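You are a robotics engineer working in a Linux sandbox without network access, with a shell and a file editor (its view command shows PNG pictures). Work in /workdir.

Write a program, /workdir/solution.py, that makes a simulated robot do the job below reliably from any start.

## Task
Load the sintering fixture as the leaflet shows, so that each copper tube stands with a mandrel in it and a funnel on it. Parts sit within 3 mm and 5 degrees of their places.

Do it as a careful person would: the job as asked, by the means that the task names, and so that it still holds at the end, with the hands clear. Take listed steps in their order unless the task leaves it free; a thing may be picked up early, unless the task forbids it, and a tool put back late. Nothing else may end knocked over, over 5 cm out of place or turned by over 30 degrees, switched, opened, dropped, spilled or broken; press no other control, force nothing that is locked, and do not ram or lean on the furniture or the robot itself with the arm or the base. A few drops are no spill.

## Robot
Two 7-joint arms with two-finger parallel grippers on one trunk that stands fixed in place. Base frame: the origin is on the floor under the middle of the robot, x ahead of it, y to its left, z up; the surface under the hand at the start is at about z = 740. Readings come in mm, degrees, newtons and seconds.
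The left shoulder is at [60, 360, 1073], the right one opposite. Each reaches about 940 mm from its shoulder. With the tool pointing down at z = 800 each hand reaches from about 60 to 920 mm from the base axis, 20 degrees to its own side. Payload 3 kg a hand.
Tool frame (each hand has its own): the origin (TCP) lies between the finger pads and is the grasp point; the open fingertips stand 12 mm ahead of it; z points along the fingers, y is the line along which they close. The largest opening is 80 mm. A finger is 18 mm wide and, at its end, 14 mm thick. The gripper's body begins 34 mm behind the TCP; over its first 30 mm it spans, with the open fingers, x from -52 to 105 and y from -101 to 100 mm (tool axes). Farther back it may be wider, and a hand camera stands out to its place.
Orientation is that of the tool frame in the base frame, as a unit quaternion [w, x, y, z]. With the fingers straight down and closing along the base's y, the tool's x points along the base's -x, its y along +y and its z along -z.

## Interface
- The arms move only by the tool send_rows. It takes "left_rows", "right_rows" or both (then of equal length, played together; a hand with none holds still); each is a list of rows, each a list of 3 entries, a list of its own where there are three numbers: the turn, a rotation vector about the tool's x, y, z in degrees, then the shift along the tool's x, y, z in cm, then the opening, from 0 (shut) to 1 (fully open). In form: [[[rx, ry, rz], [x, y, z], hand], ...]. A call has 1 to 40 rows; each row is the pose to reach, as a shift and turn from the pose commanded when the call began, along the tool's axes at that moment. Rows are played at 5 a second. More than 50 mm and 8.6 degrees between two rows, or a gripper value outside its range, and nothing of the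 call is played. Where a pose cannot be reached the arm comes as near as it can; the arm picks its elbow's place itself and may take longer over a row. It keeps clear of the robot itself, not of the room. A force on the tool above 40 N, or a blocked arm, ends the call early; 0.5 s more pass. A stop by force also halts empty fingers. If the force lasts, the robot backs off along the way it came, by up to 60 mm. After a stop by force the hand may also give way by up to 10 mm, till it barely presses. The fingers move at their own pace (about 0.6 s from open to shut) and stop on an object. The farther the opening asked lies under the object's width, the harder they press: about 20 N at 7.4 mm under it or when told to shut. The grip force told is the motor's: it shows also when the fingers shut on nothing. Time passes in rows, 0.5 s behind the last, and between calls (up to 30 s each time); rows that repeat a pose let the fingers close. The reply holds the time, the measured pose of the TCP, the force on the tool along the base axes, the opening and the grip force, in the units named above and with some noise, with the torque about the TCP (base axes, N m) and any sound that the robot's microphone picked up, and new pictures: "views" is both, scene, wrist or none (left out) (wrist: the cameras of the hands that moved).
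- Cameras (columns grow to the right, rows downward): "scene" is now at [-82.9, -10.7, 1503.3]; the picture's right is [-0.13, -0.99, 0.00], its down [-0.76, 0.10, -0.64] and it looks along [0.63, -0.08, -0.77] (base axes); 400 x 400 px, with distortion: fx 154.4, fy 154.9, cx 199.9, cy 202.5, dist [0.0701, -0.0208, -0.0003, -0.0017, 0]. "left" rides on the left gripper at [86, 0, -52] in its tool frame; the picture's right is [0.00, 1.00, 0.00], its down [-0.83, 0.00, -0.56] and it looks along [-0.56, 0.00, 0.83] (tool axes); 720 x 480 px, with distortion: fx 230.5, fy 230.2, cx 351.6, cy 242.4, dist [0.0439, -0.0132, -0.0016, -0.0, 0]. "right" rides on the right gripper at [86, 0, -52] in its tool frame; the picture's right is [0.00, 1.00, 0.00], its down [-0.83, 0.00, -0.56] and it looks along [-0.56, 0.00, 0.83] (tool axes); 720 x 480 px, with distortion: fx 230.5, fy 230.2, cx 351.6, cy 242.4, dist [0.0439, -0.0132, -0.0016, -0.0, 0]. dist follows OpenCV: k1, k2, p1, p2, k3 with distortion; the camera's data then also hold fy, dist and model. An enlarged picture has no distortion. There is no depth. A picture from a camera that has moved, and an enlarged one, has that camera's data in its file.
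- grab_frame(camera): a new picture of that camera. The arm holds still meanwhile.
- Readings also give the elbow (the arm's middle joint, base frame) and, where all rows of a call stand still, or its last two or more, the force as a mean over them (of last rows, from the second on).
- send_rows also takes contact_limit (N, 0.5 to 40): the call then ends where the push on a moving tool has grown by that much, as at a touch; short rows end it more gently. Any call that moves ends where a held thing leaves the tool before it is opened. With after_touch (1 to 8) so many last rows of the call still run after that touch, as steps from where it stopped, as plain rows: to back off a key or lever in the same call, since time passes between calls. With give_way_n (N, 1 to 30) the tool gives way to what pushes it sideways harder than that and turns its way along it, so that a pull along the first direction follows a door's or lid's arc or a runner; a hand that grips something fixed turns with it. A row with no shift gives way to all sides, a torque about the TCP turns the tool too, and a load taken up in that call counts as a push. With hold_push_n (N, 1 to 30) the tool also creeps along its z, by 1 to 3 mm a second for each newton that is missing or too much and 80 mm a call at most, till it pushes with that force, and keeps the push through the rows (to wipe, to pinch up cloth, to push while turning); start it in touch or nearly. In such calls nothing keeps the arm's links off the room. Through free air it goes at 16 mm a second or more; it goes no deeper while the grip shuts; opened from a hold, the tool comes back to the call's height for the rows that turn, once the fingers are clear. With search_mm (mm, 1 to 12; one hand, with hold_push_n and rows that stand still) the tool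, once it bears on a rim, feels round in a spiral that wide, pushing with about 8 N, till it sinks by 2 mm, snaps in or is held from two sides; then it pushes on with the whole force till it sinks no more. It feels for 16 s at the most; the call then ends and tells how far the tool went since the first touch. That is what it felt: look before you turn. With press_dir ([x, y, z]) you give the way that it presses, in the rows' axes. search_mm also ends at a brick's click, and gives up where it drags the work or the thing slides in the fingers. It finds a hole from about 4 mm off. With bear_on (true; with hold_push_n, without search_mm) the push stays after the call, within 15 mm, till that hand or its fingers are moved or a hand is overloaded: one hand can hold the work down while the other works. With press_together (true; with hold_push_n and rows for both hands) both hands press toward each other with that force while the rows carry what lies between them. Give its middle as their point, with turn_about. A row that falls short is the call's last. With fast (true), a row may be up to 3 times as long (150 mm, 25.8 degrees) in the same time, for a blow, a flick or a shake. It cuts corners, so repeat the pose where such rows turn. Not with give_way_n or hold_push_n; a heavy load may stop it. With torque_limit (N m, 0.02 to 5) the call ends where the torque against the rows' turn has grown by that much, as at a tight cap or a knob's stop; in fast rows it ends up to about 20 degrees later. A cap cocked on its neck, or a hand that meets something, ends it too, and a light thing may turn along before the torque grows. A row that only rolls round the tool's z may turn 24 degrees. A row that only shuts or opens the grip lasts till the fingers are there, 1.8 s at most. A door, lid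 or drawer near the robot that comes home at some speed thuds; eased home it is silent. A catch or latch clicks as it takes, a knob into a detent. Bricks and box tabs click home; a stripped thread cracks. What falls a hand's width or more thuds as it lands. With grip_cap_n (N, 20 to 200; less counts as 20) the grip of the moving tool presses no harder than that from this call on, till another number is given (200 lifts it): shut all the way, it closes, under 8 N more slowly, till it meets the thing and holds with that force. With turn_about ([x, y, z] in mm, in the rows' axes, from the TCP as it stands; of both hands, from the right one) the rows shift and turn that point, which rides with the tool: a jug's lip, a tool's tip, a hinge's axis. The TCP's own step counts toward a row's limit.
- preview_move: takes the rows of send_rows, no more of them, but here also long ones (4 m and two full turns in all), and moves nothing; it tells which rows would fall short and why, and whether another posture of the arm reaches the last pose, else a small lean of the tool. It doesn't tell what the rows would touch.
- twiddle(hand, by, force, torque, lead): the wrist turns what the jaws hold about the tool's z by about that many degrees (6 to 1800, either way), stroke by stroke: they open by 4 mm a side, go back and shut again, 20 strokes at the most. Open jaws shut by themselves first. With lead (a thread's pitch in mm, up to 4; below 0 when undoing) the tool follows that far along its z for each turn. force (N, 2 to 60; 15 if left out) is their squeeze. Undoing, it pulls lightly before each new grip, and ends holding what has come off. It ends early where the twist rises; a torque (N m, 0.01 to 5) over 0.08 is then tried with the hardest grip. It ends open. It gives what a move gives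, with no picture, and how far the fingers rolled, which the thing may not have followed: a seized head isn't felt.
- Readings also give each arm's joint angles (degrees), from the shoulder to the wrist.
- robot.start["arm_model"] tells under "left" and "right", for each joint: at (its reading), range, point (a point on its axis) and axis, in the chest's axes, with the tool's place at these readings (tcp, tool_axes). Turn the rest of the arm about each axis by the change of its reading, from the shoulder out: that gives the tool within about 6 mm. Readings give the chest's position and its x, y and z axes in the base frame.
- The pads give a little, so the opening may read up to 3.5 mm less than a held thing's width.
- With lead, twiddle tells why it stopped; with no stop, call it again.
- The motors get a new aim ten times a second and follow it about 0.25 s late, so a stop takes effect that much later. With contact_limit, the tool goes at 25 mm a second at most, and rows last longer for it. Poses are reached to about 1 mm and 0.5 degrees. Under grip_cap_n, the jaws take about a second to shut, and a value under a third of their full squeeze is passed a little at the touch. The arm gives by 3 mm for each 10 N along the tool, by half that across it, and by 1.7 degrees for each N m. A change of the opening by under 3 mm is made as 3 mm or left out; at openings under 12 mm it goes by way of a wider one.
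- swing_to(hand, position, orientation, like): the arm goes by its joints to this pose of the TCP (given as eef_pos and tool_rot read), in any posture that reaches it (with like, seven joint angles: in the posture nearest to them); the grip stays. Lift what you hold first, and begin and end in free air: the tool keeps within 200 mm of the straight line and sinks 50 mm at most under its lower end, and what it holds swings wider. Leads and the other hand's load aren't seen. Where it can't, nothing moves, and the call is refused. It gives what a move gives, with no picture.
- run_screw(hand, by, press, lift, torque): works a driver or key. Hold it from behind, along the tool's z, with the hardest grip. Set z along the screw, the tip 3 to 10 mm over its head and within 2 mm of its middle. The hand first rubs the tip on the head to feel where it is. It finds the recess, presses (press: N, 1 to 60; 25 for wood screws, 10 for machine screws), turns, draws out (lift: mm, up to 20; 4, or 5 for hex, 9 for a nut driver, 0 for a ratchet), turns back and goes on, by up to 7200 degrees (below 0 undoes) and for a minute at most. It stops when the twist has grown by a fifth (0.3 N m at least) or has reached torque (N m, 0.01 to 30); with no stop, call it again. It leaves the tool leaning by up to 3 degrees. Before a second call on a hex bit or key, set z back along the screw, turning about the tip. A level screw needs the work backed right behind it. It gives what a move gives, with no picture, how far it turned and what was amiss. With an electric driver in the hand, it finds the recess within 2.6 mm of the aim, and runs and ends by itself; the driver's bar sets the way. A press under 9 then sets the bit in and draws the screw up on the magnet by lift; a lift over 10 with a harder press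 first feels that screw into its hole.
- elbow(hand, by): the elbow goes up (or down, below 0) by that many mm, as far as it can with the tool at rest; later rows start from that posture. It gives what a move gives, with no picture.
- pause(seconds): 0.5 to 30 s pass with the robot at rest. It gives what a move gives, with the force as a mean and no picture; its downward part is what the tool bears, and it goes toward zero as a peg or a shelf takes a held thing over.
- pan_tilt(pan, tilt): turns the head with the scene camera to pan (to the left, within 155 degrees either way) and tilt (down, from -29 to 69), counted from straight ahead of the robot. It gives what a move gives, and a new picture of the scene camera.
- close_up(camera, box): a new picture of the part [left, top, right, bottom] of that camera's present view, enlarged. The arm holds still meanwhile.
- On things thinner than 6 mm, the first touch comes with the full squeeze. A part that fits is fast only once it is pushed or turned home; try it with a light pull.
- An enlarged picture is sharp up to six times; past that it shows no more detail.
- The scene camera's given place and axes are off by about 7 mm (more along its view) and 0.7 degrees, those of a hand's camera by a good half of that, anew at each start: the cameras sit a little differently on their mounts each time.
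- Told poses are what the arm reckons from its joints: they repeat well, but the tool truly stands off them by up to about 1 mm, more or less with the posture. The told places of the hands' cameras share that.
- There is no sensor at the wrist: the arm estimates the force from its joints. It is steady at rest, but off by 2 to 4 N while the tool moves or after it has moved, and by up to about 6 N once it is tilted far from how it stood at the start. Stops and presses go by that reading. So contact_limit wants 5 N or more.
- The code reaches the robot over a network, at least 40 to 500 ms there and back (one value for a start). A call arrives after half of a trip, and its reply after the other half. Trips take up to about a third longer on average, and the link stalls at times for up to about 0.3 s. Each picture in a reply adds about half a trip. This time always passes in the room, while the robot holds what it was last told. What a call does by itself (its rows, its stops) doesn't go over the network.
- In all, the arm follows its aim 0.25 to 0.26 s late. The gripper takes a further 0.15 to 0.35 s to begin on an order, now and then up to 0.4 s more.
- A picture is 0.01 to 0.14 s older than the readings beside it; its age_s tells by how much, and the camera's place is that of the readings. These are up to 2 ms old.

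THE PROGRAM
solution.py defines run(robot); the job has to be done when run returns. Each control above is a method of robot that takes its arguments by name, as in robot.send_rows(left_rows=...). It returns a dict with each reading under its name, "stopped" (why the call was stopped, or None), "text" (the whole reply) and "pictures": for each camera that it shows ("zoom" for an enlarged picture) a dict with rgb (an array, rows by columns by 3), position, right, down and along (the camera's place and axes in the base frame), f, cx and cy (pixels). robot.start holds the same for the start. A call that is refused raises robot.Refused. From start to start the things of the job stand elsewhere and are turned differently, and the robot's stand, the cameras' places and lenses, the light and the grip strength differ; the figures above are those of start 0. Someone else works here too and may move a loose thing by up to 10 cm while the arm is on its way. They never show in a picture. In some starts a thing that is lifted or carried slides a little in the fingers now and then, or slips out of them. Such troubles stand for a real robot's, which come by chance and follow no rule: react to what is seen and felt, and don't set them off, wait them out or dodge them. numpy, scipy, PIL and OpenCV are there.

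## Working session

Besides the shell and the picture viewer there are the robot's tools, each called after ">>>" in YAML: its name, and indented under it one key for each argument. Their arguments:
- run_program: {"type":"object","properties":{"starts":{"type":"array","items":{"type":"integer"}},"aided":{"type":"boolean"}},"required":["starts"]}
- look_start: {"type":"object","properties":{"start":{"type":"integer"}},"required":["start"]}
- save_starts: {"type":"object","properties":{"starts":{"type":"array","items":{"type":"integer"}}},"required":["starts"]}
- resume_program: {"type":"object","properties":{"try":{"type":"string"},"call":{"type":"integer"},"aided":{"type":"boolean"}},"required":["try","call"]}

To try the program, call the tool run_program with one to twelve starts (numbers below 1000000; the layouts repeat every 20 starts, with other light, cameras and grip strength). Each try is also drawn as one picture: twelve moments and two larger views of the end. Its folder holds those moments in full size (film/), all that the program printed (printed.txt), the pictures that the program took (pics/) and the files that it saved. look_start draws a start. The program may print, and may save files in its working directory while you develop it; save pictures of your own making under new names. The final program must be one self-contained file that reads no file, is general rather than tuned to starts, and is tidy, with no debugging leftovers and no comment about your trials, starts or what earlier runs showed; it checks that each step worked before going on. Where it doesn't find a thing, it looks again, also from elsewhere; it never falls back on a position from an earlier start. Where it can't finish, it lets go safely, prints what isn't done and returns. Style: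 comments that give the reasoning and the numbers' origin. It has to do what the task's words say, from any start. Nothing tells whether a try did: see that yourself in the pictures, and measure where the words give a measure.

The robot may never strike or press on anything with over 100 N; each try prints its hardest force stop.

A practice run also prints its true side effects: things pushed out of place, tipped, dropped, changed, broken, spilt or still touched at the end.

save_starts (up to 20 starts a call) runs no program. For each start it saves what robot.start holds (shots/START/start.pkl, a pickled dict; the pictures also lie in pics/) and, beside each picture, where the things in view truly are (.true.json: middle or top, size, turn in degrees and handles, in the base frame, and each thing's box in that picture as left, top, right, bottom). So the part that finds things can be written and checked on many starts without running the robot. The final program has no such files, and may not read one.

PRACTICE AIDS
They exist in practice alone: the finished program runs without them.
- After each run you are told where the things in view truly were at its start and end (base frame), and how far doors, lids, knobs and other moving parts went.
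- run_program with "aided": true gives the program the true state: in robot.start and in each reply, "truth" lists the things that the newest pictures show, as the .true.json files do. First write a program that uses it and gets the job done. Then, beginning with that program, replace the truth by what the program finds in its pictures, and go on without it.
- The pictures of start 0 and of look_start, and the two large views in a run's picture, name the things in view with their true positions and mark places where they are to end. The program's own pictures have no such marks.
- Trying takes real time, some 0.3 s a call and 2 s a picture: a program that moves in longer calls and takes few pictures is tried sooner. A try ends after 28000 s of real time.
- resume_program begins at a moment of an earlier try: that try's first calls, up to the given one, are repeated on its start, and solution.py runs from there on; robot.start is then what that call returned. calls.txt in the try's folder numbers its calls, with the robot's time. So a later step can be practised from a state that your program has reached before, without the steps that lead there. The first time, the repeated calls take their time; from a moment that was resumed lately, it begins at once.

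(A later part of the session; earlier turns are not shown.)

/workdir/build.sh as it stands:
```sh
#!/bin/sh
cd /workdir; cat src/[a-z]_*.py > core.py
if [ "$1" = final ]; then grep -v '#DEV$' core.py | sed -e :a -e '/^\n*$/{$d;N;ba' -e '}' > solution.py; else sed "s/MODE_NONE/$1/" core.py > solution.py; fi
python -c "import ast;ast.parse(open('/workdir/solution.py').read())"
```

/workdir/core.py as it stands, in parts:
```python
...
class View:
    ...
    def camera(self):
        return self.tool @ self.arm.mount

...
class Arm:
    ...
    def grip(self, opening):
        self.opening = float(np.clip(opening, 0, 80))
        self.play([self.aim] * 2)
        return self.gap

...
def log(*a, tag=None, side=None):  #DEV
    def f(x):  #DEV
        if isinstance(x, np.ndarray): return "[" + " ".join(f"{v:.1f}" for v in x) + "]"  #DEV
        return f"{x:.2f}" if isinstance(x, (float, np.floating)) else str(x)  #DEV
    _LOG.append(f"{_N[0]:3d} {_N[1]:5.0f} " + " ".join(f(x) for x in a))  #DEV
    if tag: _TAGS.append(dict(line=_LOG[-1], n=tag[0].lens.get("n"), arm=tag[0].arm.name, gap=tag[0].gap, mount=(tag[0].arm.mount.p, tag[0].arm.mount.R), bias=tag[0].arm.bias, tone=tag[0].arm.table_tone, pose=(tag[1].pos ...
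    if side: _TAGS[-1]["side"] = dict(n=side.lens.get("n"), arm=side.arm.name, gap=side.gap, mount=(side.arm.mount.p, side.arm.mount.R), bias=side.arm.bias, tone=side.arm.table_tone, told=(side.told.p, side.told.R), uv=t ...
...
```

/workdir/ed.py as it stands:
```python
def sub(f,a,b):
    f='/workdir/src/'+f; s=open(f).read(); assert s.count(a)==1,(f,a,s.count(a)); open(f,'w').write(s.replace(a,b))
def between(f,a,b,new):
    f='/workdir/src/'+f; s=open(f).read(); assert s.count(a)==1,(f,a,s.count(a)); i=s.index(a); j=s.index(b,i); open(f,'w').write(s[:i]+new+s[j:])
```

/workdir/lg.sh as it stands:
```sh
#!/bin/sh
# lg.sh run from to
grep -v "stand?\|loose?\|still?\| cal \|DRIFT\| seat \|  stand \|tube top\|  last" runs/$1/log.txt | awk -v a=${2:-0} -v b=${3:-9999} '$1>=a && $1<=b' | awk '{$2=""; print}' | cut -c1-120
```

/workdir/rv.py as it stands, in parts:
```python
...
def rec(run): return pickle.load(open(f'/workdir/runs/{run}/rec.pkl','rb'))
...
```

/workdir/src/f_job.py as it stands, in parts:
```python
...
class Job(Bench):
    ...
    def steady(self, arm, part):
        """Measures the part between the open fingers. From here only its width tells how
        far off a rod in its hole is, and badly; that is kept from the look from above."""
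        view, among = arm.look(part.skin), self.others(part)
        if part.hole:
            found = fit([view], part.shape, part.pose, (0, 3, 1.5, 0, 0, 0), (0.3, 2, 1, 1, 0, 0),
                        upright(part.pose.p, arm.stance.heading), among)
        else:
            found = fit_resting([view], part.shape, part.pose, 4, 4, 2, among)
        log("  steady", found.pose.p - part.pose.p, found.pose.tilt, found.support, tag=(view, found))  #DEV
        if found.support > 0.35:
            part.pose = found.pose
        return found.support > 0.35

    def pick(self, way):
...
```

```bash
cd /workdir && for s in 103 123 143; do echo == $s; grep -v "still?\|stand?\|loose?\|swing" runs/083_start$s/log.txt | awk '/leaflet/{print} /shift/{f=1} f{print; if(/pick post/) exit}'; grep -c SLIPPED runs/083_start$s/log.txt; grep "SLID\|SLIPPED\|STOP\|DRIFT" runs/083_start$s/log.txt | cut -c1-150; done
```

```text
== 103
 46    61 leaflet [821.1 74.3 740.0] -87.10 0.66
 46    61 shift guide bar 4.34 9.83 [445.2 -230.7 740.0] 0.00
 46    61 pick guide bar left 4.34 [753.2 24.6 757.3] [-90.2 0.0 -6.0] 52
 55   105   sight [-0.4 0.6 0.8] 0.00 0.72 0.72
 58   108   steady [-0.1 -0.2 -0.2] 0.00 0.69
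 59   111   grip 35.90 [-24.4 0.0 17.6] [0.4 -1.4 3.6]
 60   112  put None 0.24 -90.03 -0.10
 65   120   seat [-0.0 0.0 0.0] 0.00 [0.7 -0.5 -0.2] 0.43
 65   120   hand  [0.4 -0.5 -0.1] 0.57 [0.8 -0.5 -0.1] 0.58 [63.9 64.2 42.9]
 67   124   down 1.50 [0.6 -0.7 1.5] [-0.6 -1.3 0.6]
 69   127 pick post right 0.41 [505.6 152.3 808.7] [45.0 0.0 0.0] 32
1
287   517 STOP right [629.8 -301.3 998.3] stopped in row 9 (right hand): the held thing left the tool; the commanded pose is now the measured one
287   517 SLIPPED [629.8 -301.3 998.3] [11.8 105.5 212.3] 0.00 ['heard: thud']
356   652   hand SLID [-1.9 0.3 0.0] 0.73 [-1.9 0.3 0.0] 0.74 [77.2 75.6 53.7]
== 123
 46    69 leaflet [821.5 75.2 740.0] -86.76 0.60
 46    69 shift guide bar 6.11 10.21 [446.1 -109.2 740.0] 0.00
 46    69 pick guide bar left 6.11 [754.2 26.2 757.3] [-90.2 0.0 -6.0] 52
 55   116   sight [-1.0 -0.4 0.5] 0.00 0.72 0.72
 58   121   steady [-0.1 -0.2 0.3] 0.00 0.70
 59   123   grip 35.80 [-24.6 0.0 17.9] [2.3 -0.3 -0.1]
 60   125  put None 2.03 -90.04 -0.15
 65   131   seat [0.7 -1.1 0.3] 0.62 [-1.1 1.4 1.0] 0.56
 65   131   hand  [0.2 0.1 0.0] 0.56 [0.2 0.2 0.0] 0.56 [64.9 64.6 37.5]
 67   135   down 1.51 [0.9 -0.1 1.5] [0.1 -1.5 -1.0]
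 69   138 pick post right 0.39 [506.1 153.4 809.2] [45.0 0.0 0.0] 32
0
== 143
 46    72 leaflet [819.6 75.1 740.0] -86.98 0.69
 46    72 shift guide bar 6.20 11.08 [444.8 -110.2 740.0] 0.00
 46    72 pick guide bar left 6.20 [752.7 25.1 757.3] [-90.1 0.0 -6.0] 52
 55   120   sight [-0.9 -0.3 0.5] 0.00 0.77 0.77
 58   125   steady [0.2 0.0 0.4] 0.00 0.77
 59   128   grip 35.60 [-23.4 0.0 17.6] [-1.3 -1.3 1.4]
 60   130  put None 2.10 -89.92 -0.01
 65   136   seat [0.4 -0.5 0.2] 0.68 [-1.0 1.1 0.6] 0.62
 65   136   hand  [0.3 0.0 0.2] 0.62 [0.3 0.0 0.2] 0.62 [72.1 72.3 39.0]
 67   141   down 1.82 [0.2 -0.1 1.8] [-1.1 -1.4 1.4]
 69   144 pick post right 0.39 [504.7 152.3 808.8] [45.0 0.0 0.0] 32
0
```

View /workdir/runs/083_start103/film.png

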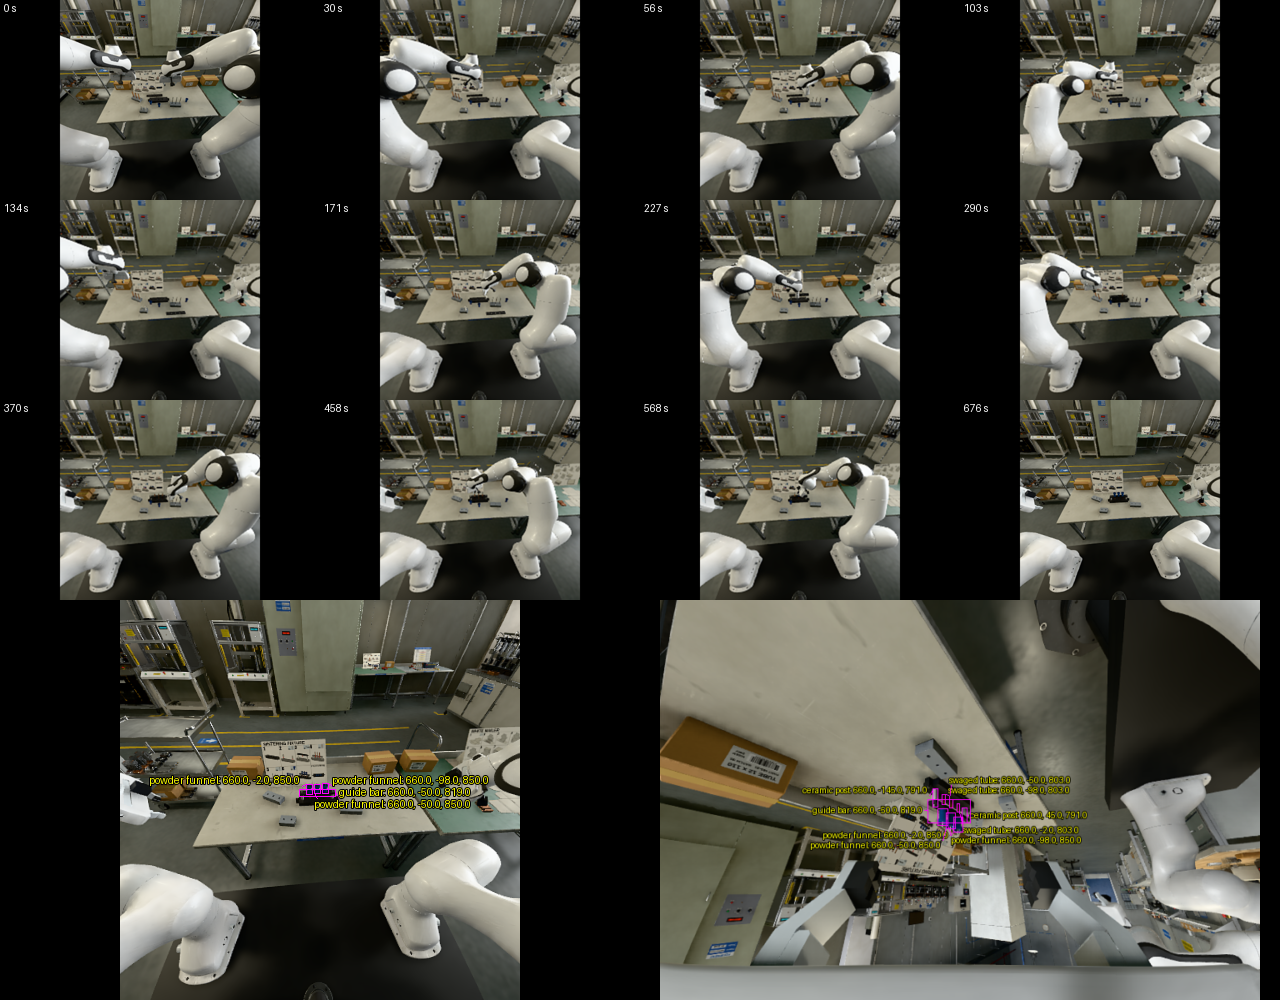

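```bash
cd /workdir && sh lg.sh 083_start103 280 370 | cut -c1-170
```

```text
281  sight [0.4 1.9 0.4] 0.00 0.82 0.82
284  steady [-0.6 -0.0 0.5] 0.00 0.81
285  grip 33.20 [-8.6 0.0 44.7] [1.4 -1.4 -0.5]
286  put 48.00 0.95 75.00 -12.17
287  STOP right [629.8 -301.3 998.3] stopped in row 9 (right hand): the held thing left the tool; the commanded pose is 
287  SLIPPED [629.8 -301.3 998.3] [11.8 105.5 212.3] 0.00 ['heard: thud']
295  found funnel [474.8 -389.5 754.7] 81.40 0.71
295  pick funnel right 6.70 [478.0 -410.1 757.9] [-81.3 -48.0 0.0] 48
299  sight [0.4 0.2 1.2] 83.97 0.75 0.75
302  steady [0.1 -0.2 0.4] 83.44 0.75
303  grip 32.90 [26.3 -0.0 37.0] [0.3 -0.6 -0.7]
304  put 0.00 7.49 90.00 35.38
309  hand [0.3 -0.1 -0.3] 0.72 [0.3 -0.1 -0.3] 0.72 [75.6 75.1 54.1]
311  down 0.98 [0.3 -0.3 1.0] [-0.2 -1.4 0.0]
314  check [-0.3 -0.7 1.0] 0.10 0.79 0.58
314  pick funnel right 2.42 [608.9 52.6 786.0] [165.0 0.0 0.0] 48
318  sight [-1.8 -0.8 0.1] 0.00 0.81 0.79
321  steady [0.0 0.0 0.0] 0.00 0.00
323  pick funnel left 2.98 [607.1 51.8 786.2] [-195.0 0.0 0.0] 48
326  swing right [-0.3 0.1 0.2]
328  swing left [0.1 -0.3 -0.6]
332  sight [1.4 1.2 -0.3] 0.00 0.83 0.83
335  steady [0.0 0.0 0.0] 0.00 0.00
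337  pick funnel right 3.00 [608.5 53.0 785.9] [-15.0 12.0 0.0] 48
340  swing left [0.1 -0.5 -0.8]
342  swing right [0.1 0.5 -0.4]
346  sight [-0.4 -0.8 0.8] 0.00 0.82 0.82
349  steady [-0.5 0.2 0.2] 0.00 0.83
350  grip 33.20 [10.2 -0.0 45.1] [0.5 0.6 -0.2]
351  put 48.00 1.21 120.00 12.02
356  hand SLID [-1.9 0.3 0.0] 0.73 [-1.9 0.3 0.0] 0.74 [77.2 75.6 53.7]
358  down 0.58 [0.1 0.3 0.6] [0.1 -0.7 0.1]
361  check [-0.1 -0.7 0.7] 0.07 0.82 0.82
366  swing right [-0.4 -0.2 -0.2]
```

```bash
cd /workdir && python - <<'E'
import glob,rv,numpy as np,collections
S=collections.defaultdict(list)
for f in sorted(glob.glob('runs/*/log.txt')):
    run=f.split('/')[1]
    if run<'030': continue
    L=open(f).read().split('\n'); kind=None
    try: T={t['line']:t for t in rv.rec(run)[2]}
    except Exception: continue
    for l in L:
        w=l[10:].split()
        if w[:1]==['pick']: kind=w[1]; pk=l
        if w[:1]==['steady']:
            n=len(T[l]['uv']); S[kind].append((n,float(w[-1])))
            if float(w[-1])<0.5 or n<40: print(run,pk[10:],'|',l[:4],w[-1],n)
for k,v in S.items(): print(k,len(v),np.percentile(np.array(v),[0,5,50],axis=0).round(2).tolist())
E
python rv.py 083_start103 321 335
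```

```text
035_start43 pick funnel right 2.53 [608.8 53.6 786.2] 165.00 0.00 48 | 303  0.00 0
045_start49 pick funnel right 0.62 [694.3 -319.3 755.8] 196.81 24.00 48 | 380  0.40 174
045_start50 pick funnel right 0.62 [396.0 -324.6 755.8] 120.56 24.00 48 | 333  0.36 174
047_start58 pick tube left 3.45 [759.8 253.0 842.9] -75.00 12.00 26 | 134  0.46 83
048_start63 pick funnel right 2.55 [609.9 52.2 786.1] 165.00 0.00 48 | 275  0.00 0
083_start103 pick funnel right 2.42 [608.9 52.6 786.0] [165.0 0.0 0.0] 48 | 321  0.00 0
083_start103 pick funnel left 2.98 [607.1 51.8 786.2] [-195.0 0.0 0.0] 48 | 335  0.00 0
post 91 [[127.0, 0.64], [139.0, 0.67], [172.0, 0.76]]
guide 54 [[195.0, 0.5], [215.2, 0.66], [251.5, 0.74]]
tube 130 [[82.0, 0.46], [111.85, 0.59], [157.0, 0.78]]
mandrel 125 [[127.0, 0.59], [141.0, 0.66], [143.0, 0.79]]
funnel 160 [[0.0, 0.0], [108.0, 0.62], [198.0, 0.75]]
```

View /workdir/v.png

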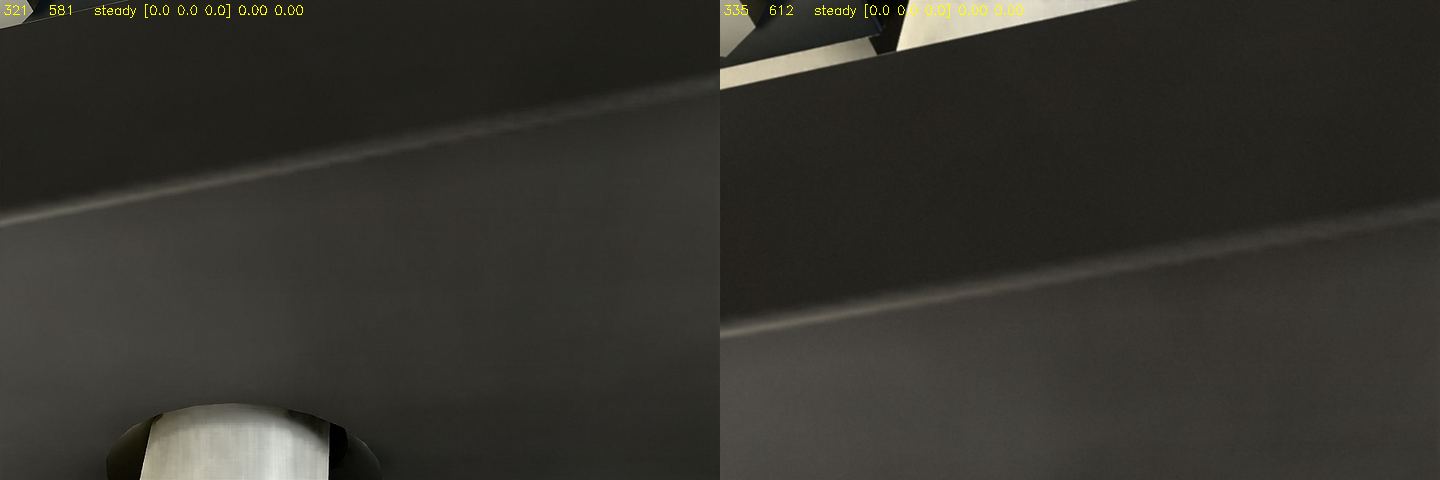

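```bash
cd /workdir && python - <<'E'
from ed import *
sub('f_job.py','''        """Measures the part between the open fingers. From here only its width tells how
        far off a rod in its hole is, and badly; that is kept from the look from above."""''','''        """Measures the part between the open fingers; tells whether to grip. From here only
        its width tells how far off a rod in its hole is, and badly; that is kept from the look
        from above. So is all of its place if a neighbour now stands before the camera."""''')
sub('f_job.py',"        return found.support > 0.35\n","        return found.support > 0.35 or found.seen < 0.1\n")
E
sh build.sh
```

```text
(no output)
```

>>> run_program:
  starts: [70,71,73,74,75,76]

```text
start 70: the program ran to its end; ended at 545 s after 310 calls; force stops 0; side effects: none; picture: runs/084_start70/film.png
truly, at the start (base frame, mm): ceramic post middle [443.0, 333.0, 792.0], turned -79.0 degrees; ceramic post middle [452.0, 290.0, 792.0], turned -79.0 degrees; guide bar middle [500.0, -207.0, 746.0], turned -103.0 degrees; swaged tube middle [557.0, 334.0, 801.0], turned -106.0 degrees; swaged tube middle [545.0, 292.0, 801.0], turned -106.0 degrees; swaged tube middle [533.0, 250.0, 801.0], turned -106.0 degrees; steel mandrel middle [603.0, -175.0, 813.0], turned -64.0 degrees; steel mandrel middle [623.0, -215.0, 813.0], turned -64.0 degrees; steel mandrel middle [642.0, -254.0, 813.0], turned -64.0 degrees; powder funnel middle [462.0, -45.0, 765.0], turned 176.0 degrees; powder funnel middle [404.0, -335.0, 765.0], turned 2.0 degrees; powder funnel middle [347.0, -69.0, 765.0], turned -171.0 degrees; tube stand middle [545.0, 292.0, 755.0], turned -106.0 degrees; post stand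 middle [447.0, 311.0, 755.0], turned -79.0 degrees; sintering leaflet middle [798.0, 132.0, 873.0], turned -109.0 degrees; mandrel stand middle [623.0, -215.0, 755.0], turned -64.0 degrees
truly, at the end (base frame, mm): ceramic post middle [560.0, 145.0, 791.0], turned -109.0 degrees; ceramic post middle [560.0, -45.0, 791.0], turned -79.0 degrees; guide bar middle [560.0, 50.0, 819.0], turned -90.0 degrees; swaged tube middle [560.0, 2.0, 803.0], turned -165.0 degrees; swaged tube middle [560.0, 98.0, 803.0], turned -121.0 degrees; swaged tube middle [560.0, 50.0, 803.0], turned -75.0 degrees; steel mandrel middle [561.0, 2.0, 823.0], turned -49.0 degrees; steel mandrel middle [559.0, 50.0, 823.0], turned -19.0 degrees; steel mandrel middle [560.0, 99.0, 823.0], turned -19.0 degrees; powder funnel middle [561.0, 3.0, 850.0], turned -154.0 degrees; powder funnel middle [561.0, 98.0, 850.0], turned -73.0 degrees; powder funnel middle [560.0, 50.0, 850.0], turned -171.0 degrees; post stand middle [447.0, 311.0, 755.0], turned -79.0 degrees; tube stand middle [545.0, 292.0, 755.0], turned -106.0 degrees
The fixture is loaded.

start 71: the program ran to its end; ended at 661 s after 313 calls; force stops 0; side effects: none; picture: runs/084_start71/film.png
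truly, at the start (base frame, mm): ceramic post middle [590.0, 266.0, 792.0], turned -116.0 degrees; ceramic post middle [571.0, 227.0, 792.0], turned -116.0 degrees; guide bar middle [492.0, 77.0, 746.0], turned 93.0 degrees; swaged tube middle [721.0, 287.0, 801.0], turned -87.0 degrees; swaged tube middle [724.0, 243.0, 801.0], turned -87.0 degrees; swaged tube middle [726.0, 199.0, 801.0], turned -87.0 degrees; steel mandrel middle [667.0, -175.0, 813.0], turned -60.0 degrees; steel mandrel middle [688.0, -213.0, 813.0], turned -60.0 degrees; steel mandrel middle [710.0, -251.0, 813.0], turned -60.0 degrees; powder funnel middle [492.0, -128.0, 765.0], turned -81.0 degrees; powder funnel middle [582.0, -274.0, 765.0], turned -177.0 degrees; powder funnel middle [568.0, -145.0, 765.0], turned 119.0 degrees; post stand middle [580.0, 247.0, 755.0], turned -116.0 degrees; tube stand middle [724.0, 243.0, 755.0], turned -87.0 degrees; mandrel stand middle [688.0, -213.0, 755.0], turned -60.0 degrees
truly, at the end (base frame, mm): ceramic post middle [660.0, -95.0, 791.0], turned -56.0 degrees; ceramic post middle [660.0, 95.0, 791.0], turned -131.0 degrees; guide bar middle [660.0, 0.0, 819.0], turned 90.0 degrees; swaged tube middle [660.0, -48.0, 803.0], turned -116.0 degrees; swaged tube middle [660.0, 0.0, 803.0], turned -74.0 degrees; swaged tube middle [660.0, 48.0, 803.0], turned -74.0 degrees; steel mandrel middle [660.0, 0.0, 823.0], turned -49.0 degrees; steel mandrel middle [661.0, -48.0, 823.0], turned -30.0 degrees; steel mandrel middle [660.0, 48.0, 823.0], turned -16.0 degrees; powder funnel middle [660.0, 0.0, 850.0], turned -97.0 degrees; powder funnel middle [661.0, -48.0, 850.0], turned -134.0 degrees; powder funnel middle [660.0, 48.0, 850.0],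 turned 89.0 degrees
The fixture is loaded.

start 73: the program ran to its end; ended at 548 s after 310 calls; force stops 0; side effects: none; picture: runs/084_start73/film.png
truly, at the start (base frame, mm): ceramic post middle [558.0, 246.0, 792.0], turned -113.0 degrees; ceramic post middle [541.0, 206.0, 792.0], turned -113.0 degrees; guide bar middle [571.0, 13.0, 746.0], turned -146.0 degrees; swaged tube middle [731.0, 223.0, 801.0], turned -74.0 degrees; swaged tube middle [743.0, 180.0, 801.0], turned -74.0 degrees; swaged tube middle [755.0, 138.0, 801.0], turned -74.0 degrees; steel mandrel middle [735.0, -299.0, 813.0], turned -108.0 degrees; steel mandrel middle [722.0, -341.0, 813.0], turned -108.0 degrees; steel mandrel middle [708.0, -383.0, 813.0], turned -108.0 degrees; powder funnel middle [763.0, -41.0, 765.0], turned -88.0 degrees; powder funnel middle [599.0, -140.0, 765.0], turned -83.0 degrees; powder funnel middle [509.0, -406.0, 765.0], turned -91.0 degrees; post stand middle [549.0, 226.0, 755.0], turned -113.0 degrees; mandrel stand middle [722.0, -341.0, 755.0], turned -108.0 degrees; tube stand middle [743.0, 180.0, 755.0], turned -74.0 degrees
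truly, at the end (base frame, mm): ceramic post middle [710.0, -145.0, 791.0], turned -68.0 degrees; ceramic post middle [710.0, 45.0, 791.0], turned -141.0 degrees; guide bar middle [709.0, -50.0, 819.0], turned -90.0 degrees; swaged tube middle [710.0, -2.0, 803.0], turned -89.0 degrees; swaged tube middle [710.0, -98.0, 803.0], turned -29.0 degrees; swaged tube middle [710.0, -50.0, 803.0], turned -104.0 degrees; steel mandrel middle [709.0, -2.0, 823.0], turned -109.0 degrees; steel mandrel middle [709.0, -51.0, 823.0], turned -109.0 degrees; steel mandrel middle [708.0, -98.0, 824.0], turned -91.0 degrees; powder funnel middle [711.0, -2.0, 850.0], turned -132.0 degrees; powder funnel middle [709.0, -98.0, 850.0], turned -53.0 degrees; powder funnel middle [710.0, -51.0, 850.0], turned 14.0 degrees
The fixture is loaded.

start 74: the program ran to its end; ended at 618 s after 310 calls; force stops 0; side effects: none; picture: runs/084_start74/film.png
truly, at the start (base frame, mm): ceramic post middle [484.0, 186.0, 792.0], turned -124.0 degrees; ceramic post middle [459.0, 149.0, 792.0], turned -124.0 degrees; guide bar middle [469.0, -48.0, 746.0], turned 130.0 degrees; swaged tube middle [600.0, 225.0, 801.0], turned -81.0 degrees; swaged tube middle [607.0, 182.0, 801.0], turned -81.0 degrees; swaged tube middle [613.0, 138.0, 801.0], turned -81.0 degrees; steel mandrel middle [693.0, -148.0, 813.0], turned -102.0 degrees; steel mandrel middle [684.0, -191.0, 813.0], turned -102.0 degrees; steel mandrel middle [675.0, -234.0, 813.0], turned -102.0 degrees; powder funnel middle [584.0, -336.0, 765.0], turned -97.0 degrees; powder funnel middle [491.0, -376.0, 765.0], turned 13.0 degrees; powder funnel middle [498.0, -445.0, 765.0], turned -64.0 degrees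; tube stand middle [607.0, 182.0, 755.0], turned -81.0 degrees; post stand middle [471.0, 168.0, 755.0], turned -124.0 degrees; mandrel stand middle [684.0, -191.0, 755.0], turned -102.0 degrees
truly, at the end (base frame, mm): ceramic post middle [610.0, -145.0, 791.0], turned -169.0 degrees; ceramic post middle [610.0, 45.0, 791.0], turned -124.0 degrees; guide bar middle [610.0, -50.0, 819.0], turned 90.0 degrees; swaged tube middle [610.0, -98.0, 803.0], turned -97.0 degrees; swaged tube middle [610.0, -50.0, 803.0], turned -82.0 degrees; swaged tube middle [610.0, -2.0, 803.0], turned -82.0 degrees; steel mandrel middle [610.0, -97.0, 823.0], turned -101.0 degrees; steel mandrel middle [611.0, -2.0, 823.0], turned -101.0 degrees; steel mandrel middle [611.0, -50.0, 823.0], turned -88.0 degrees; powder funnel middle [611.0, -98.0, 850.0], turned -40.0 degrees; powder funnel middle [610.0, -2.0, 850.0], turned 75.0 degrees; powder funnel middle [611.0, -50.0, 850.0], turned 26.0 degrees
The fixture is loaded.

start 75: the program ran to its end; ended at 618 s after 375 calls; force stops 0; side effects: none; picture: runs/084_start75/film.png
truly, at the start (base frame, mm): ceramic post middle [584.0, 253.0, 792.0], turned -98.0 degrees; ceramic post middle [578.0, 209.0, 792.0], turned -98.0 degrees; guide bar middle [626.0, -30.0, 746.0], turned 53.0 degrees; swaged tube middle [761.0, 227.0, 801.0], turned -98.0 degrees; swaged tube middle [755.0, 183.0, 801.0], turned -98.0 degrees; swaged tube middle [748.0, 139.0, 801.0], turned -98.0 degrees; steel mandrel middle [748.0, -259.0, 813.0], turned -88.0 degrees; steel mandrel middle [749.0, -303.0, 813.0], turned -88.0 degrees; steel mandrel middle [751.0, -347.0, 813.0], turned -88.0 degrees; powder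 funnel middle [876.0, -338.0, 765.0], turned 68.0 degrees; powder funnel middle [660.0, -177.0, 765.0], turned -139.0 degrees; powder funnel middle [556.0, -330.0, 765.0], turned -61.0 degrees; post stand middle [581.0, 231.0, 755.0], turned -98.0 degrees; tube stand middle [755.0, 183.0, 755.0], turned -98.0 degrees
truly, at the end (base frame, mm): ceramic post middle [760.0, 45.0, 791.0], turned -8.0 degrees; ceramic post middle [760.0, -145.0, 791.0], turned -158.0 degrees; guide bar middle [760.0, -50.0, 819.0], turned 90.0 degrees; swaged tube middle [760.0, -98.0, 803.0], turned -53.0 degrees; swaged tube middle [760.0, -50.0, 803.0], turned -9.0 degrees; swaged tube middle [760.0, -2.0, 803.0], turned -53.0 degrees; steel mandrel middle [760.0, -49.0, 823.0], turned -135.0 degrees; steel mandrel middle [760.0, -98.0, 823.0], turned -104.0 degrees; steel mandrel middle [761.0, -2.0, 823.0], turned -116.0 degrees; powder funnel middle [761.0, -98.0, 850.0], turned 113.0 degrees; powder funnel middle [761.0, -2.0, 850.0], turned 116.0 degrees; powder funnel middle [759.0, -50.0, 850.0], turned -166.0 degrees
The fixture is loaded.

start 76: the program ran to its end; ended at 639 s after 358 calls; force stops 0; side effects: none; picture: runs/084_start76/film.png
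truly, at the start (base frame, mm): ceramic post middle [540.0, 385.0, 792.0], turned -72.0 degrees; ceramic post middle [554.0, 344.0, 792.0], turned -72.0 degrees; guide bar middle [507.0, 159.0, 746.0], turned -141.0 degrees; swaged tube middle [734.0, 350.0, 801.0], turned -115.0 degrees; swaged tube middle [716.0, 310.0, 801.0], turned -115.0 degrees; swaged tube middle [697.0, 270.0, 801.0], turned -115.0 degrees; steel mandrel middle [594.0, -103.0, 813.0], turned -59.0 degrees; steel mandrel middle [617.0, -140.0, 813.0], turned -59.0 degrees; steel mandrel middle [640.0, -178.0, 813.0], turned -59.0 degrees; powder funnel middle [733.0, -17.0, 765.0], turned 0.0 degrees; powder funnel middle [504.0, -354.0, 765.0], turned 39.0 degrees; powder funnel middle [772.0, -161.0, 765.0], turned 129.0 degrees; post stand middle [547.0, 364.0, 755.0], turned -72.0 degrees; mandrel stand middle [617.0, -140.0, 755.0], turned -59.0 degrees; tube stand middle [716.0, 310.0, 755.0], turned -115.0 degrees
truly, at the end (base frame, mm): ceramic post middle [660.0, 145.0, 791.0], turned -87.0 degrees; ceramic post middle [660.0, -45.0, 791.0], turned -146.0 degrees; guide bar middle [660.0, 50.0, 819.0], turned -90.0 degrees; swaged tube middle [660.0, 50.0, 803.0], turned -159.0 degrees; swaged tube middle [660.0, 97.0, 803.0], turned -159.0 degrees; swaged tube middle [660.0, 2.0, 803.0], turned -131.0 degrees; steel mandrel middle [659.0, 97.0, 823.0], turned -41.0 degrees; steel mandrel middle [661.0, 2.0, 823.0], turned -45.0 degrees; steel mandrel middle [659.0, 49.0, 823.0], turned -12.0 degrees; powder funnel middle [660.0, 97.0, 850.0], turned -120.0 degrees; powder funnel middle [661.0, 2.0, 850.0], turned 114.0 degrees; powder funnel middle [660.0, 50.0, 850.0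], turned 54.0 degrees; post stand middle [547.0, 364.0, 755.0], turned -72.0 degrees
The fixture is loaded.
```

```bash
cd /workdir; for d in runs/084*; do echo == $d; grep "SLID\|SLIPPED\|STOP\|DRIFT\|shift" $d/log.txt | cut -c1-150; grep -c " pick " $d/log.txt; grep "down" $d/log.txt | awk '$4>2.5' | cut -c1-100; done
```

```text
== runs/084_start70
12
== runs/084_start71
 84   171   hand SLID [0.2 0.1 -0.1] 0.22 [0.4 0.2 -21.2] 0.71 [70.3 70.1 74.1]
12
== runs/084_start73
 46    60 shift funnel 2.30 inf [574.3 -289.8 740.0] 0.00
159   265   hand SLID [0.6 0.1 -0.2] 0.59 [0.6 0.2 -0.3] 0.60 [60.2 61.7 57.4]
13
== runs/084_start74
278   552 STOP right [490.9 -376.0 831.6] stopped in row 5 (right hand): the held thing left the tool; the commanded pose is now the measured one
278   552 SLIPPED [490.9 -376.0 831.6] [0.6 1.7 45.6] 0.00 []
13
== runs/084_start75
 46    59 shift guide bar 0.80 2.13 [545.4 -131.9 740.0] 0.00
 69   114 shift guide bar 0.91 4.23 [565.4 -71.9 740.0] 0.00
 87   136 shift guide bar 0.68 3.25 [545.4 -71.9 740.0] 0.00
105   159 shift guide bar 0.80 3.57 [545.4 -71.9 740.0] 0.00
16
163   246   down 14.72 [0.6 -0.1 14.7] [-0.1 -1.0 0.7]
== runs/084_start76
 46    61 shift funnel 1.77 2.18 [524.4 9.7 740.0] 0.00
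122   205 STOP right [524.4 173.2 798.3] stopped in row 5 (right hand): the held thing left the tool; the commanded pose is now the measured one
122   205 SLIPPED [524.4 173.2 798.3] [0.4 -0.6 45.1] 0.00 []
15
 85   148   down 15.00 [0.1 0.1 15.0] [-1.1 0.2 -0.1]
```

>>> run_program:
  starts: [77,78,79,85,87,88]

```text
start 77: the program ran to its end; ended at 574 s after 313 calls; force stops 0; side effects: none; picture: runs/085_start77/film.png
truly, at the start (base frame, mm): ceramic post middle [616.0, 247.0, 792.0], turned -95.0 degrees; ceramic post middle [612.0, 204.0, 792.0], turned -95.0 degrees; guide bar middle [574.0, 41.0, 746.0], turned -116.0 degrees; swaged tube middle [723.0, 243.0, 801.0], turned -60.0 degrees; swaged tube middle [745.0, 204.0, 801.0], turned -60.0 degrees; swaged tube middle [767.0, 166.0, 801.0], turned -60.0 degrees; steel mandrel middle [681.0, -253.0, 813.0], turned -80.0 degrees; steel mandrel middle [689.0, -296.0, 813.0], turned -80.0 degrees; steel mandrel middle [697.0, -339.0, 813.0], turned -80.0 degrees; powder funnel middle [511.0, -118.0, 765.0], turned 160.0 degrees; powder funnel middle [530.0, -371.0, 765.0], turned 33.0 degrees; powder funnel middle [581.0, -111.0, 765.0], turned -21.0 degrees; post stand middle [614.0, 226.0, 755.0], turned -95.0 degrees; mandrel stand middle [689.0, -296.0, 755.0], turned -80.0 degrees; tube stand middle [745.0, 204.0, 755.0], turned -60.0 degrees
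truly, at the end (base frame, mm): ceramic post middle [710.0, 95.0, 791.0], turned -65.0 degrees; ceramic post middle [710.0, -95.0, 791.0], turned -50.0 degrees; guide bar middle [710.0, -1.0, 819.0], turned -90.0 degrees; swaged tube middle [710.0, 0.0, 803.0], turned -75.0 degrees; swaged tube middle [710.0, -48.0, 803.0], turned -45.0 degrees; swaged tube middle [710.0, 48.0, 803.0], turned -75.0 degrees; steel mandrel middle [710.0, 0.0, 823.0], turned -67.0 degrees; steel mandrel middle [710.0, 48.0, 823.0], turned -139.0 degrees; steel mandrel middle [710.0, -48.0, 823.0], turned -64.0 degrees; powder funnel middle [710.0, 0.0, 850.0], turned 145.0 degrees; powder funnel middle [711.0, 48.0, 850.0], turned -72.0 degrees; powder funnel middle [710.0, -48.0, 850.0], turned -6.0 degrees
The fixture is loaded.

start 78: the program ran to its end; ended at 587 s after 324 calls; force stops 0; side effects: none; picture: runs/085_start78/film.png
truly, at the start (base frame, mm): ceramic post middle [635.0, 302.0, 792.0], turned -93.0 degrees; ceramic post middle [633.0, 258.0, 792.0], turned -93.0 degrees; guide bar middle [542.0, 117.0, 746.0], turned -37.0 degrees; swaged tube middle [748.0, 296.0, 801.0], turned -75.0 degrees; swaged tube middle [760.0, 254.0, 801.0], turned -75.0 degrees; swaged tube middle [771.0, 211.0, 801.0], turned -75.0 degrees; steel mandrel middle [631.0, -246.0, 813.0], turned -75.0 degrees; steel mandrel middle [643.0, -289.0, 813.0], turned -75.0 degrees; steel mandrel middle [654.0, -331.0, 813.0], turned -75.0 degrees; powder funnel middle [624.0, -175.0, 765.0], turned 28.0 degrees; powder funnel middle [600.0, -94.0, 765.0], turned 69.0 degrees; powder funnel middle [532.0, -126.0, 765.0], turned -156.0 degrees; post stand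 middle [634.0, 280.0, 755.0], turned -93.0 degrees; tube stand middle [760.0, 254.0, 755.0], turned -75.0 degrees; mandrel stand middle [643.0, -288.0, 755.0], turned -75.0 degrees
truly, at the end (base frame, mm): ceramic post middle [710.0, -145.0, 791.0], turned -18.0 degrees; ceramic post middle [710.0, 45.0, 791.0], turned -94.0 degrees; guide bar middle [710.0, -50.0, 819.0], turned -90.0 degrees; swaged tube middle [710.0, -50.0, 803.0], turned -60.0 degrees; swaged tube middle [710.0, -98.0, 803.0], turned -30.0 degrees; swaged tube middle [710.0, -3.0, 803.0], turned -91.0 degrees; steel mandrel middle [710.0, -98.0, 823.0], turned -75.0 degrees; steel mandrel middle [710.0, -50.0, 823.0], turned -30.0 degrees; steel mandrel middle [709.0, -3.0, 824.0], turned -14.0 degrees; powder funnel middle [710.0, -50.0, 850.0], turned 28.0 degrees; powder funnel middle [710.0, -98.0, 850.0], turned 87.0 degrees; powder funnel middle [710.0, -3.0, 850.0], turned -171.0 degrees
The fixture is loaded.

start 79: the program ran to its end; ended at 557 s after 302 calls; force stops 0; side effects: none; picture: runs/085_start79/film.png
truly, at the start (base frame, mm): ceramic post middle [608.0, 300.0, 792.0], turned -89.0 degrees; ceramic post middle [609.0, 256.0, 792.0], turned -89.0 degrees; guide bar middle [504.0, -223.0, 746.0], turned -96.0 degrees; swaged tube middle [745.0, 307.0, 801.0], turned -59.0 degrees; swaged tube middle [767.0, 269.0, 801.0], turned -59.0 degrees; swaged tube middle [790.0, 231.0, 801.0], turned -59.0 degrees; steel mandrel middle [743.0, -235.0, 813.0], turned -127.0 degrees; steel mandrel middle [717.0, -270.0, 813.0], turned -127.0 degrees; steel mandrel middle [690.0, -305.0, 813.0], turned -127.0 degrees; powder funnel middle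 [599.0, 2.0, 765.0], turned 158.0 degrees; powder funnel middle [527.0, 85.0, 765.0], turned -171.0 degrees; powder funnel middle [610.0, -162.0, 765.0], turned -141.0 degrees; post stand middle [609.0, 278.0, 755.0], turned -89.0 degrees; tube stand middle [767.0, 269.0, 755.0], turned -59.0 degrees; mandrel stand middle [717.0, -270.0, 755.0], turned -127.0 degrees
truly, at the end (base frame, mm): ceramic post middle [710.0, -95.0, 791.0], turned -14.0 degrees; ceramic post middle [710.0, 95.0, 791.0], turned -90.0 degrees; guide bar middle [710.0, -1.0, 819.0], turned -90.0 degrees; swaged tube middle [710.0, 0.0, 803.0], turned -89.0 degrees; swaged tube middle [710.0, -48.0, 803.0], turned -45.0 degrees; swaged tube middle [710.0, 48.0, 803.0], turned -60.0 degrees; steel mandrel middle [710.0, 47.0, 823.0], turned -172.0 degrees; steel mandrel middle [710.0, 0.0, 823.0], turned -115.0 degrees; steel mandrel middle [709.0, -49.0, 823.0], turned -109.0 degrees; powder funnel middle [710.0, 47.0, 850.0], turned 128.0 degrees; powder funnel middle [710.0, -1.0, 850.0], turned -171.0 degrees; powder funnel middle [710.0, -49.0, 850.0], turned -96.0 degrees
The fixture is loaded.

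start 85: the program ran to its end; ended at 519 s after 294 calls; force stops 0; side effects: none; picture: runs/085_start85/film.png
truly, at the start (base frame, mm): ceramic post middle [528.0, 102.0, 792.0], turned -91.0 degrees; ceramic post middle [527.0, 58.0, 792.0], turned -91.0 degrees; guide bar middle [559.0, -152.0, 746.0], turned -126.0 degrees; swaged tube middle [724.0, 247.0, 801.0], turned -119.0 degrees; swaged tube middle [703.0, 209.0, 801.0], turned -119.0 degrees; swaged tube middle [681.0, 170.0, 801.0], turned -119.0 degrees; steel mandrel middle [617.0, -289.0, 813.0], turned -90.0 degrees; steel mandrel middle [616.0, -333.0, 813.0], turned -90.0 degrees; steel mandrel middle [616.0, -377.0, 813.0], turned -90.0 degrees; powder funnel middle [538.0, -8.0, 765.0], turned -122.0 degrees; powder funnel middle [535.0, -389.0, 765.0], turned 92.0 degrees; powder funnel middle [768.0, -407.0, 765.0], turned 23.0 degrees; mandrel stand middle [616.0, -333.0, 755.0], turned -90.0 degrees; tube stand middle [703.0, 209.0, 755.0], turned -119.0 degrees; post stand middle [527.0, 80.0, 755.0], turned -91.0 degrees
truly, at the end (base frame, mm): ceramic post middle [710.0, -5.0, 791.0], turned -119.0 degrees; ceramic post middle [710.0, -195.0, 791.0], turned -127.0 degrees; guide bar middle [710.0, -100.0, 819.0], turned -90.0 degrees; swaged tube middle [710.0, -100.0, 803.0], turned -59.0 degrees; swaged tube middle [710.0, -53.0, 803.0], turned -89.0 degrees; swaged tube middle [710.0, -148.0, 803.0], turned -45.0 degrees; steel mandrel middle [711.0, -54.0, 823.0], turned -106.0 degrees; steel mandrel middle [710.0, -148.0, 823.0], turned -106.0 degrees; steel mandrel middle [710.0, -101.0, 823.0], turned -76.0 degrees; powder funnel middle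 [711.0, -100.0, 850.0], turned -122.0 degrees; powder funnel middle [711.0, -53.0, 850.0], turned -163.0 degrees; powder funnel middle [710.0, -148.0, 850.0], turned 68.0 degrees
The fixture is loaded.

start 87: the program ran to its end; ended at 531 s after 303 calls; force stops 0; side effects: none; picture: runs/085_start87/film.png
truly, at the start (base frame, mm): ceramic post middle [579.0, 334.0, 792.0], turned -74.0 degrees; ceramic post middle [591.0, 292.0, 792.0], turned -74.0 degrees; guide bar middle [576.0, 43.0, 746.0], turned -124.0 degrees; swaged tube middle [711.0, 355.0, 801.0], turned -78.0 degrees; swaged tube middle [720.0, 312.0, 801.0], turned -78.0 degrees; swaged tube middle [729.0, 269.0, 801.0], turned -78.0 degrees; steel mandrel middle [681.0, -141.0, 813.0], turned -78.0 degrees; steel mandrel middle [690.0, -184.0, 813.0], turned -78.0 degrees; steel mandrel middle [699.0, -227.0, 813.0], turned -78.0 degrees; powder funnel middle [495.0, -167.0, 765.0], turned -157.0 degrees; powder funnel middle [702.0, -397.0, 765.0], turned 129.0 degrees; powder funnel middle [836.0, -250.0, 765.0], turned 55.0 degrees; post stand middle [585.0, 313.0, 755.0], turned -74.0 degrees; mandrel stand middle [690.0, -184.0, 755.0], turned -78.0 degrees; tube stand middle [720.0, 312.0, 755.0], turned -78.0 degrees
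truly, at the end (base frame, mm): ceramic post middle [710.0, -45.0, 791.0], turned -28.0 degrees; ceramic post middle [710.0, 145.0, 791.0], turned -92.0 degrees; guide bar middle [710.0, 50.0, 819.0], turned -90.0 degrees; swaged tube middle [710.0, 50.0, 803.0], turned -91.0 degrees; swaged tube middle [710.0, 97.0, 803.0], turned -64.0 degrees; swaged tube middle [710.0, 2.0, 803.0], turned -64.0 degrees; steel mandrel middle [709.0, 96.0, 824.0], turned -95.0 degrees; steel mandrel middle [710.0, 50.0, 824.0], turned -139.0 degrees; steel mandrel middle [709.0, 2.0, 823.0], turned -65.0 degrees; powder funnel middle [710.0, 2.0, 850.0], turned -157.0 degrees; powder funnel middle [709.0, 97.0, 850.0], turned 83.0 degrees; powder funnel middle [711.0, 50.0, 850.0], turned 100.0 degrees
The fixture is loaded.

start 88: the program ran to its end; ended at 925 s after 483 calls; force stops 0; side effects: none; picture: runs/085_start88/film.png
truly, at the start (base frame, mm): ceramic post middle [539.0, 167.0, 792.0], turned -60.0 degrees; ceramic post middle [561.0, 129.0, 792.0], turned -60.0 degrees; guide bar middle [430.0, -112.0, 746.0], turned 97.0 degrees; swaged tube middle [680.0, 205.0, 801.0], turned -77.0 degrees; swaged tube middle [690.0, 162.0, 801.0], turned -77.0 degrees; swaged tube middle [699.0, 120.0, 801.0], turned -77.0 degrees; steel mandrel middle [597.0, -298.0, 813.0], turned -61.0 degrees; steel mandrel middle [618.0, -337.0, 813.0], turned -61.0 degrees; steel mandrel middle [639.0, -376.0, 813.0], turned -61.0 degrees; powder funnel middle [735.0, -152.0, 765.0], turned 136.0 degrees; powder funnel middle [497.0, 2.0, 765.0], turned -74.0 degrees; powder funnel middle [431.0, -501.0, 765.0], turned 81.0 degrees; mandrel stand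 middle [618.0, -337.0, 755.0], turned -61.0 degrees; tube stand middle [690.0, 162.0, 755.0], turned -77.0 degrees; post stand middle [550.0, 148.0, 755.0], turned -60.0 degrees; sintering leaflet middle [901.0, -94.0, 873.0], turned -92.0 degrees
truly, at the end (base frame, mm): ceramic post middle [610.0, -195.0, 791.0], turned -118.0 degrees; ceramic post middle [610.0, -5.0, 791.0], turned -59.0 degrees; guide bar middle [610.0, -100.0, 819.0], turned 90.0 degrees; swaged tube middle [610.0, -100.0, 803.0], turned -92.0 degrees; swaged tube middle [610.0, -52.0, 803.0], turned -77.0 degrees; swaged tube middle [610.0, -148.0, 803.0], turned -75.0 degrees; steel mandrel middle [610.0, -53.0, 823.0], turned -28.0 degrees; steel mandrel middle [609.0, -100.0, 823.0], turned -31.0 degrees; steel mandrel middle [609.0, -147.0, 823.0], turned -32.0 degrees; powder funnel middle [610.0, -147.0, 850.0], turned 136.0 degrees; powder funnel middle [525.0, 74.0, 755.0], turned -129.0 degrees; powder funnel middle [610.0, -52.0, 850.0], turned 165.0 degrees
Not finished: no further funnel is to be found in reach. Not put in: 1 x funnel.
```

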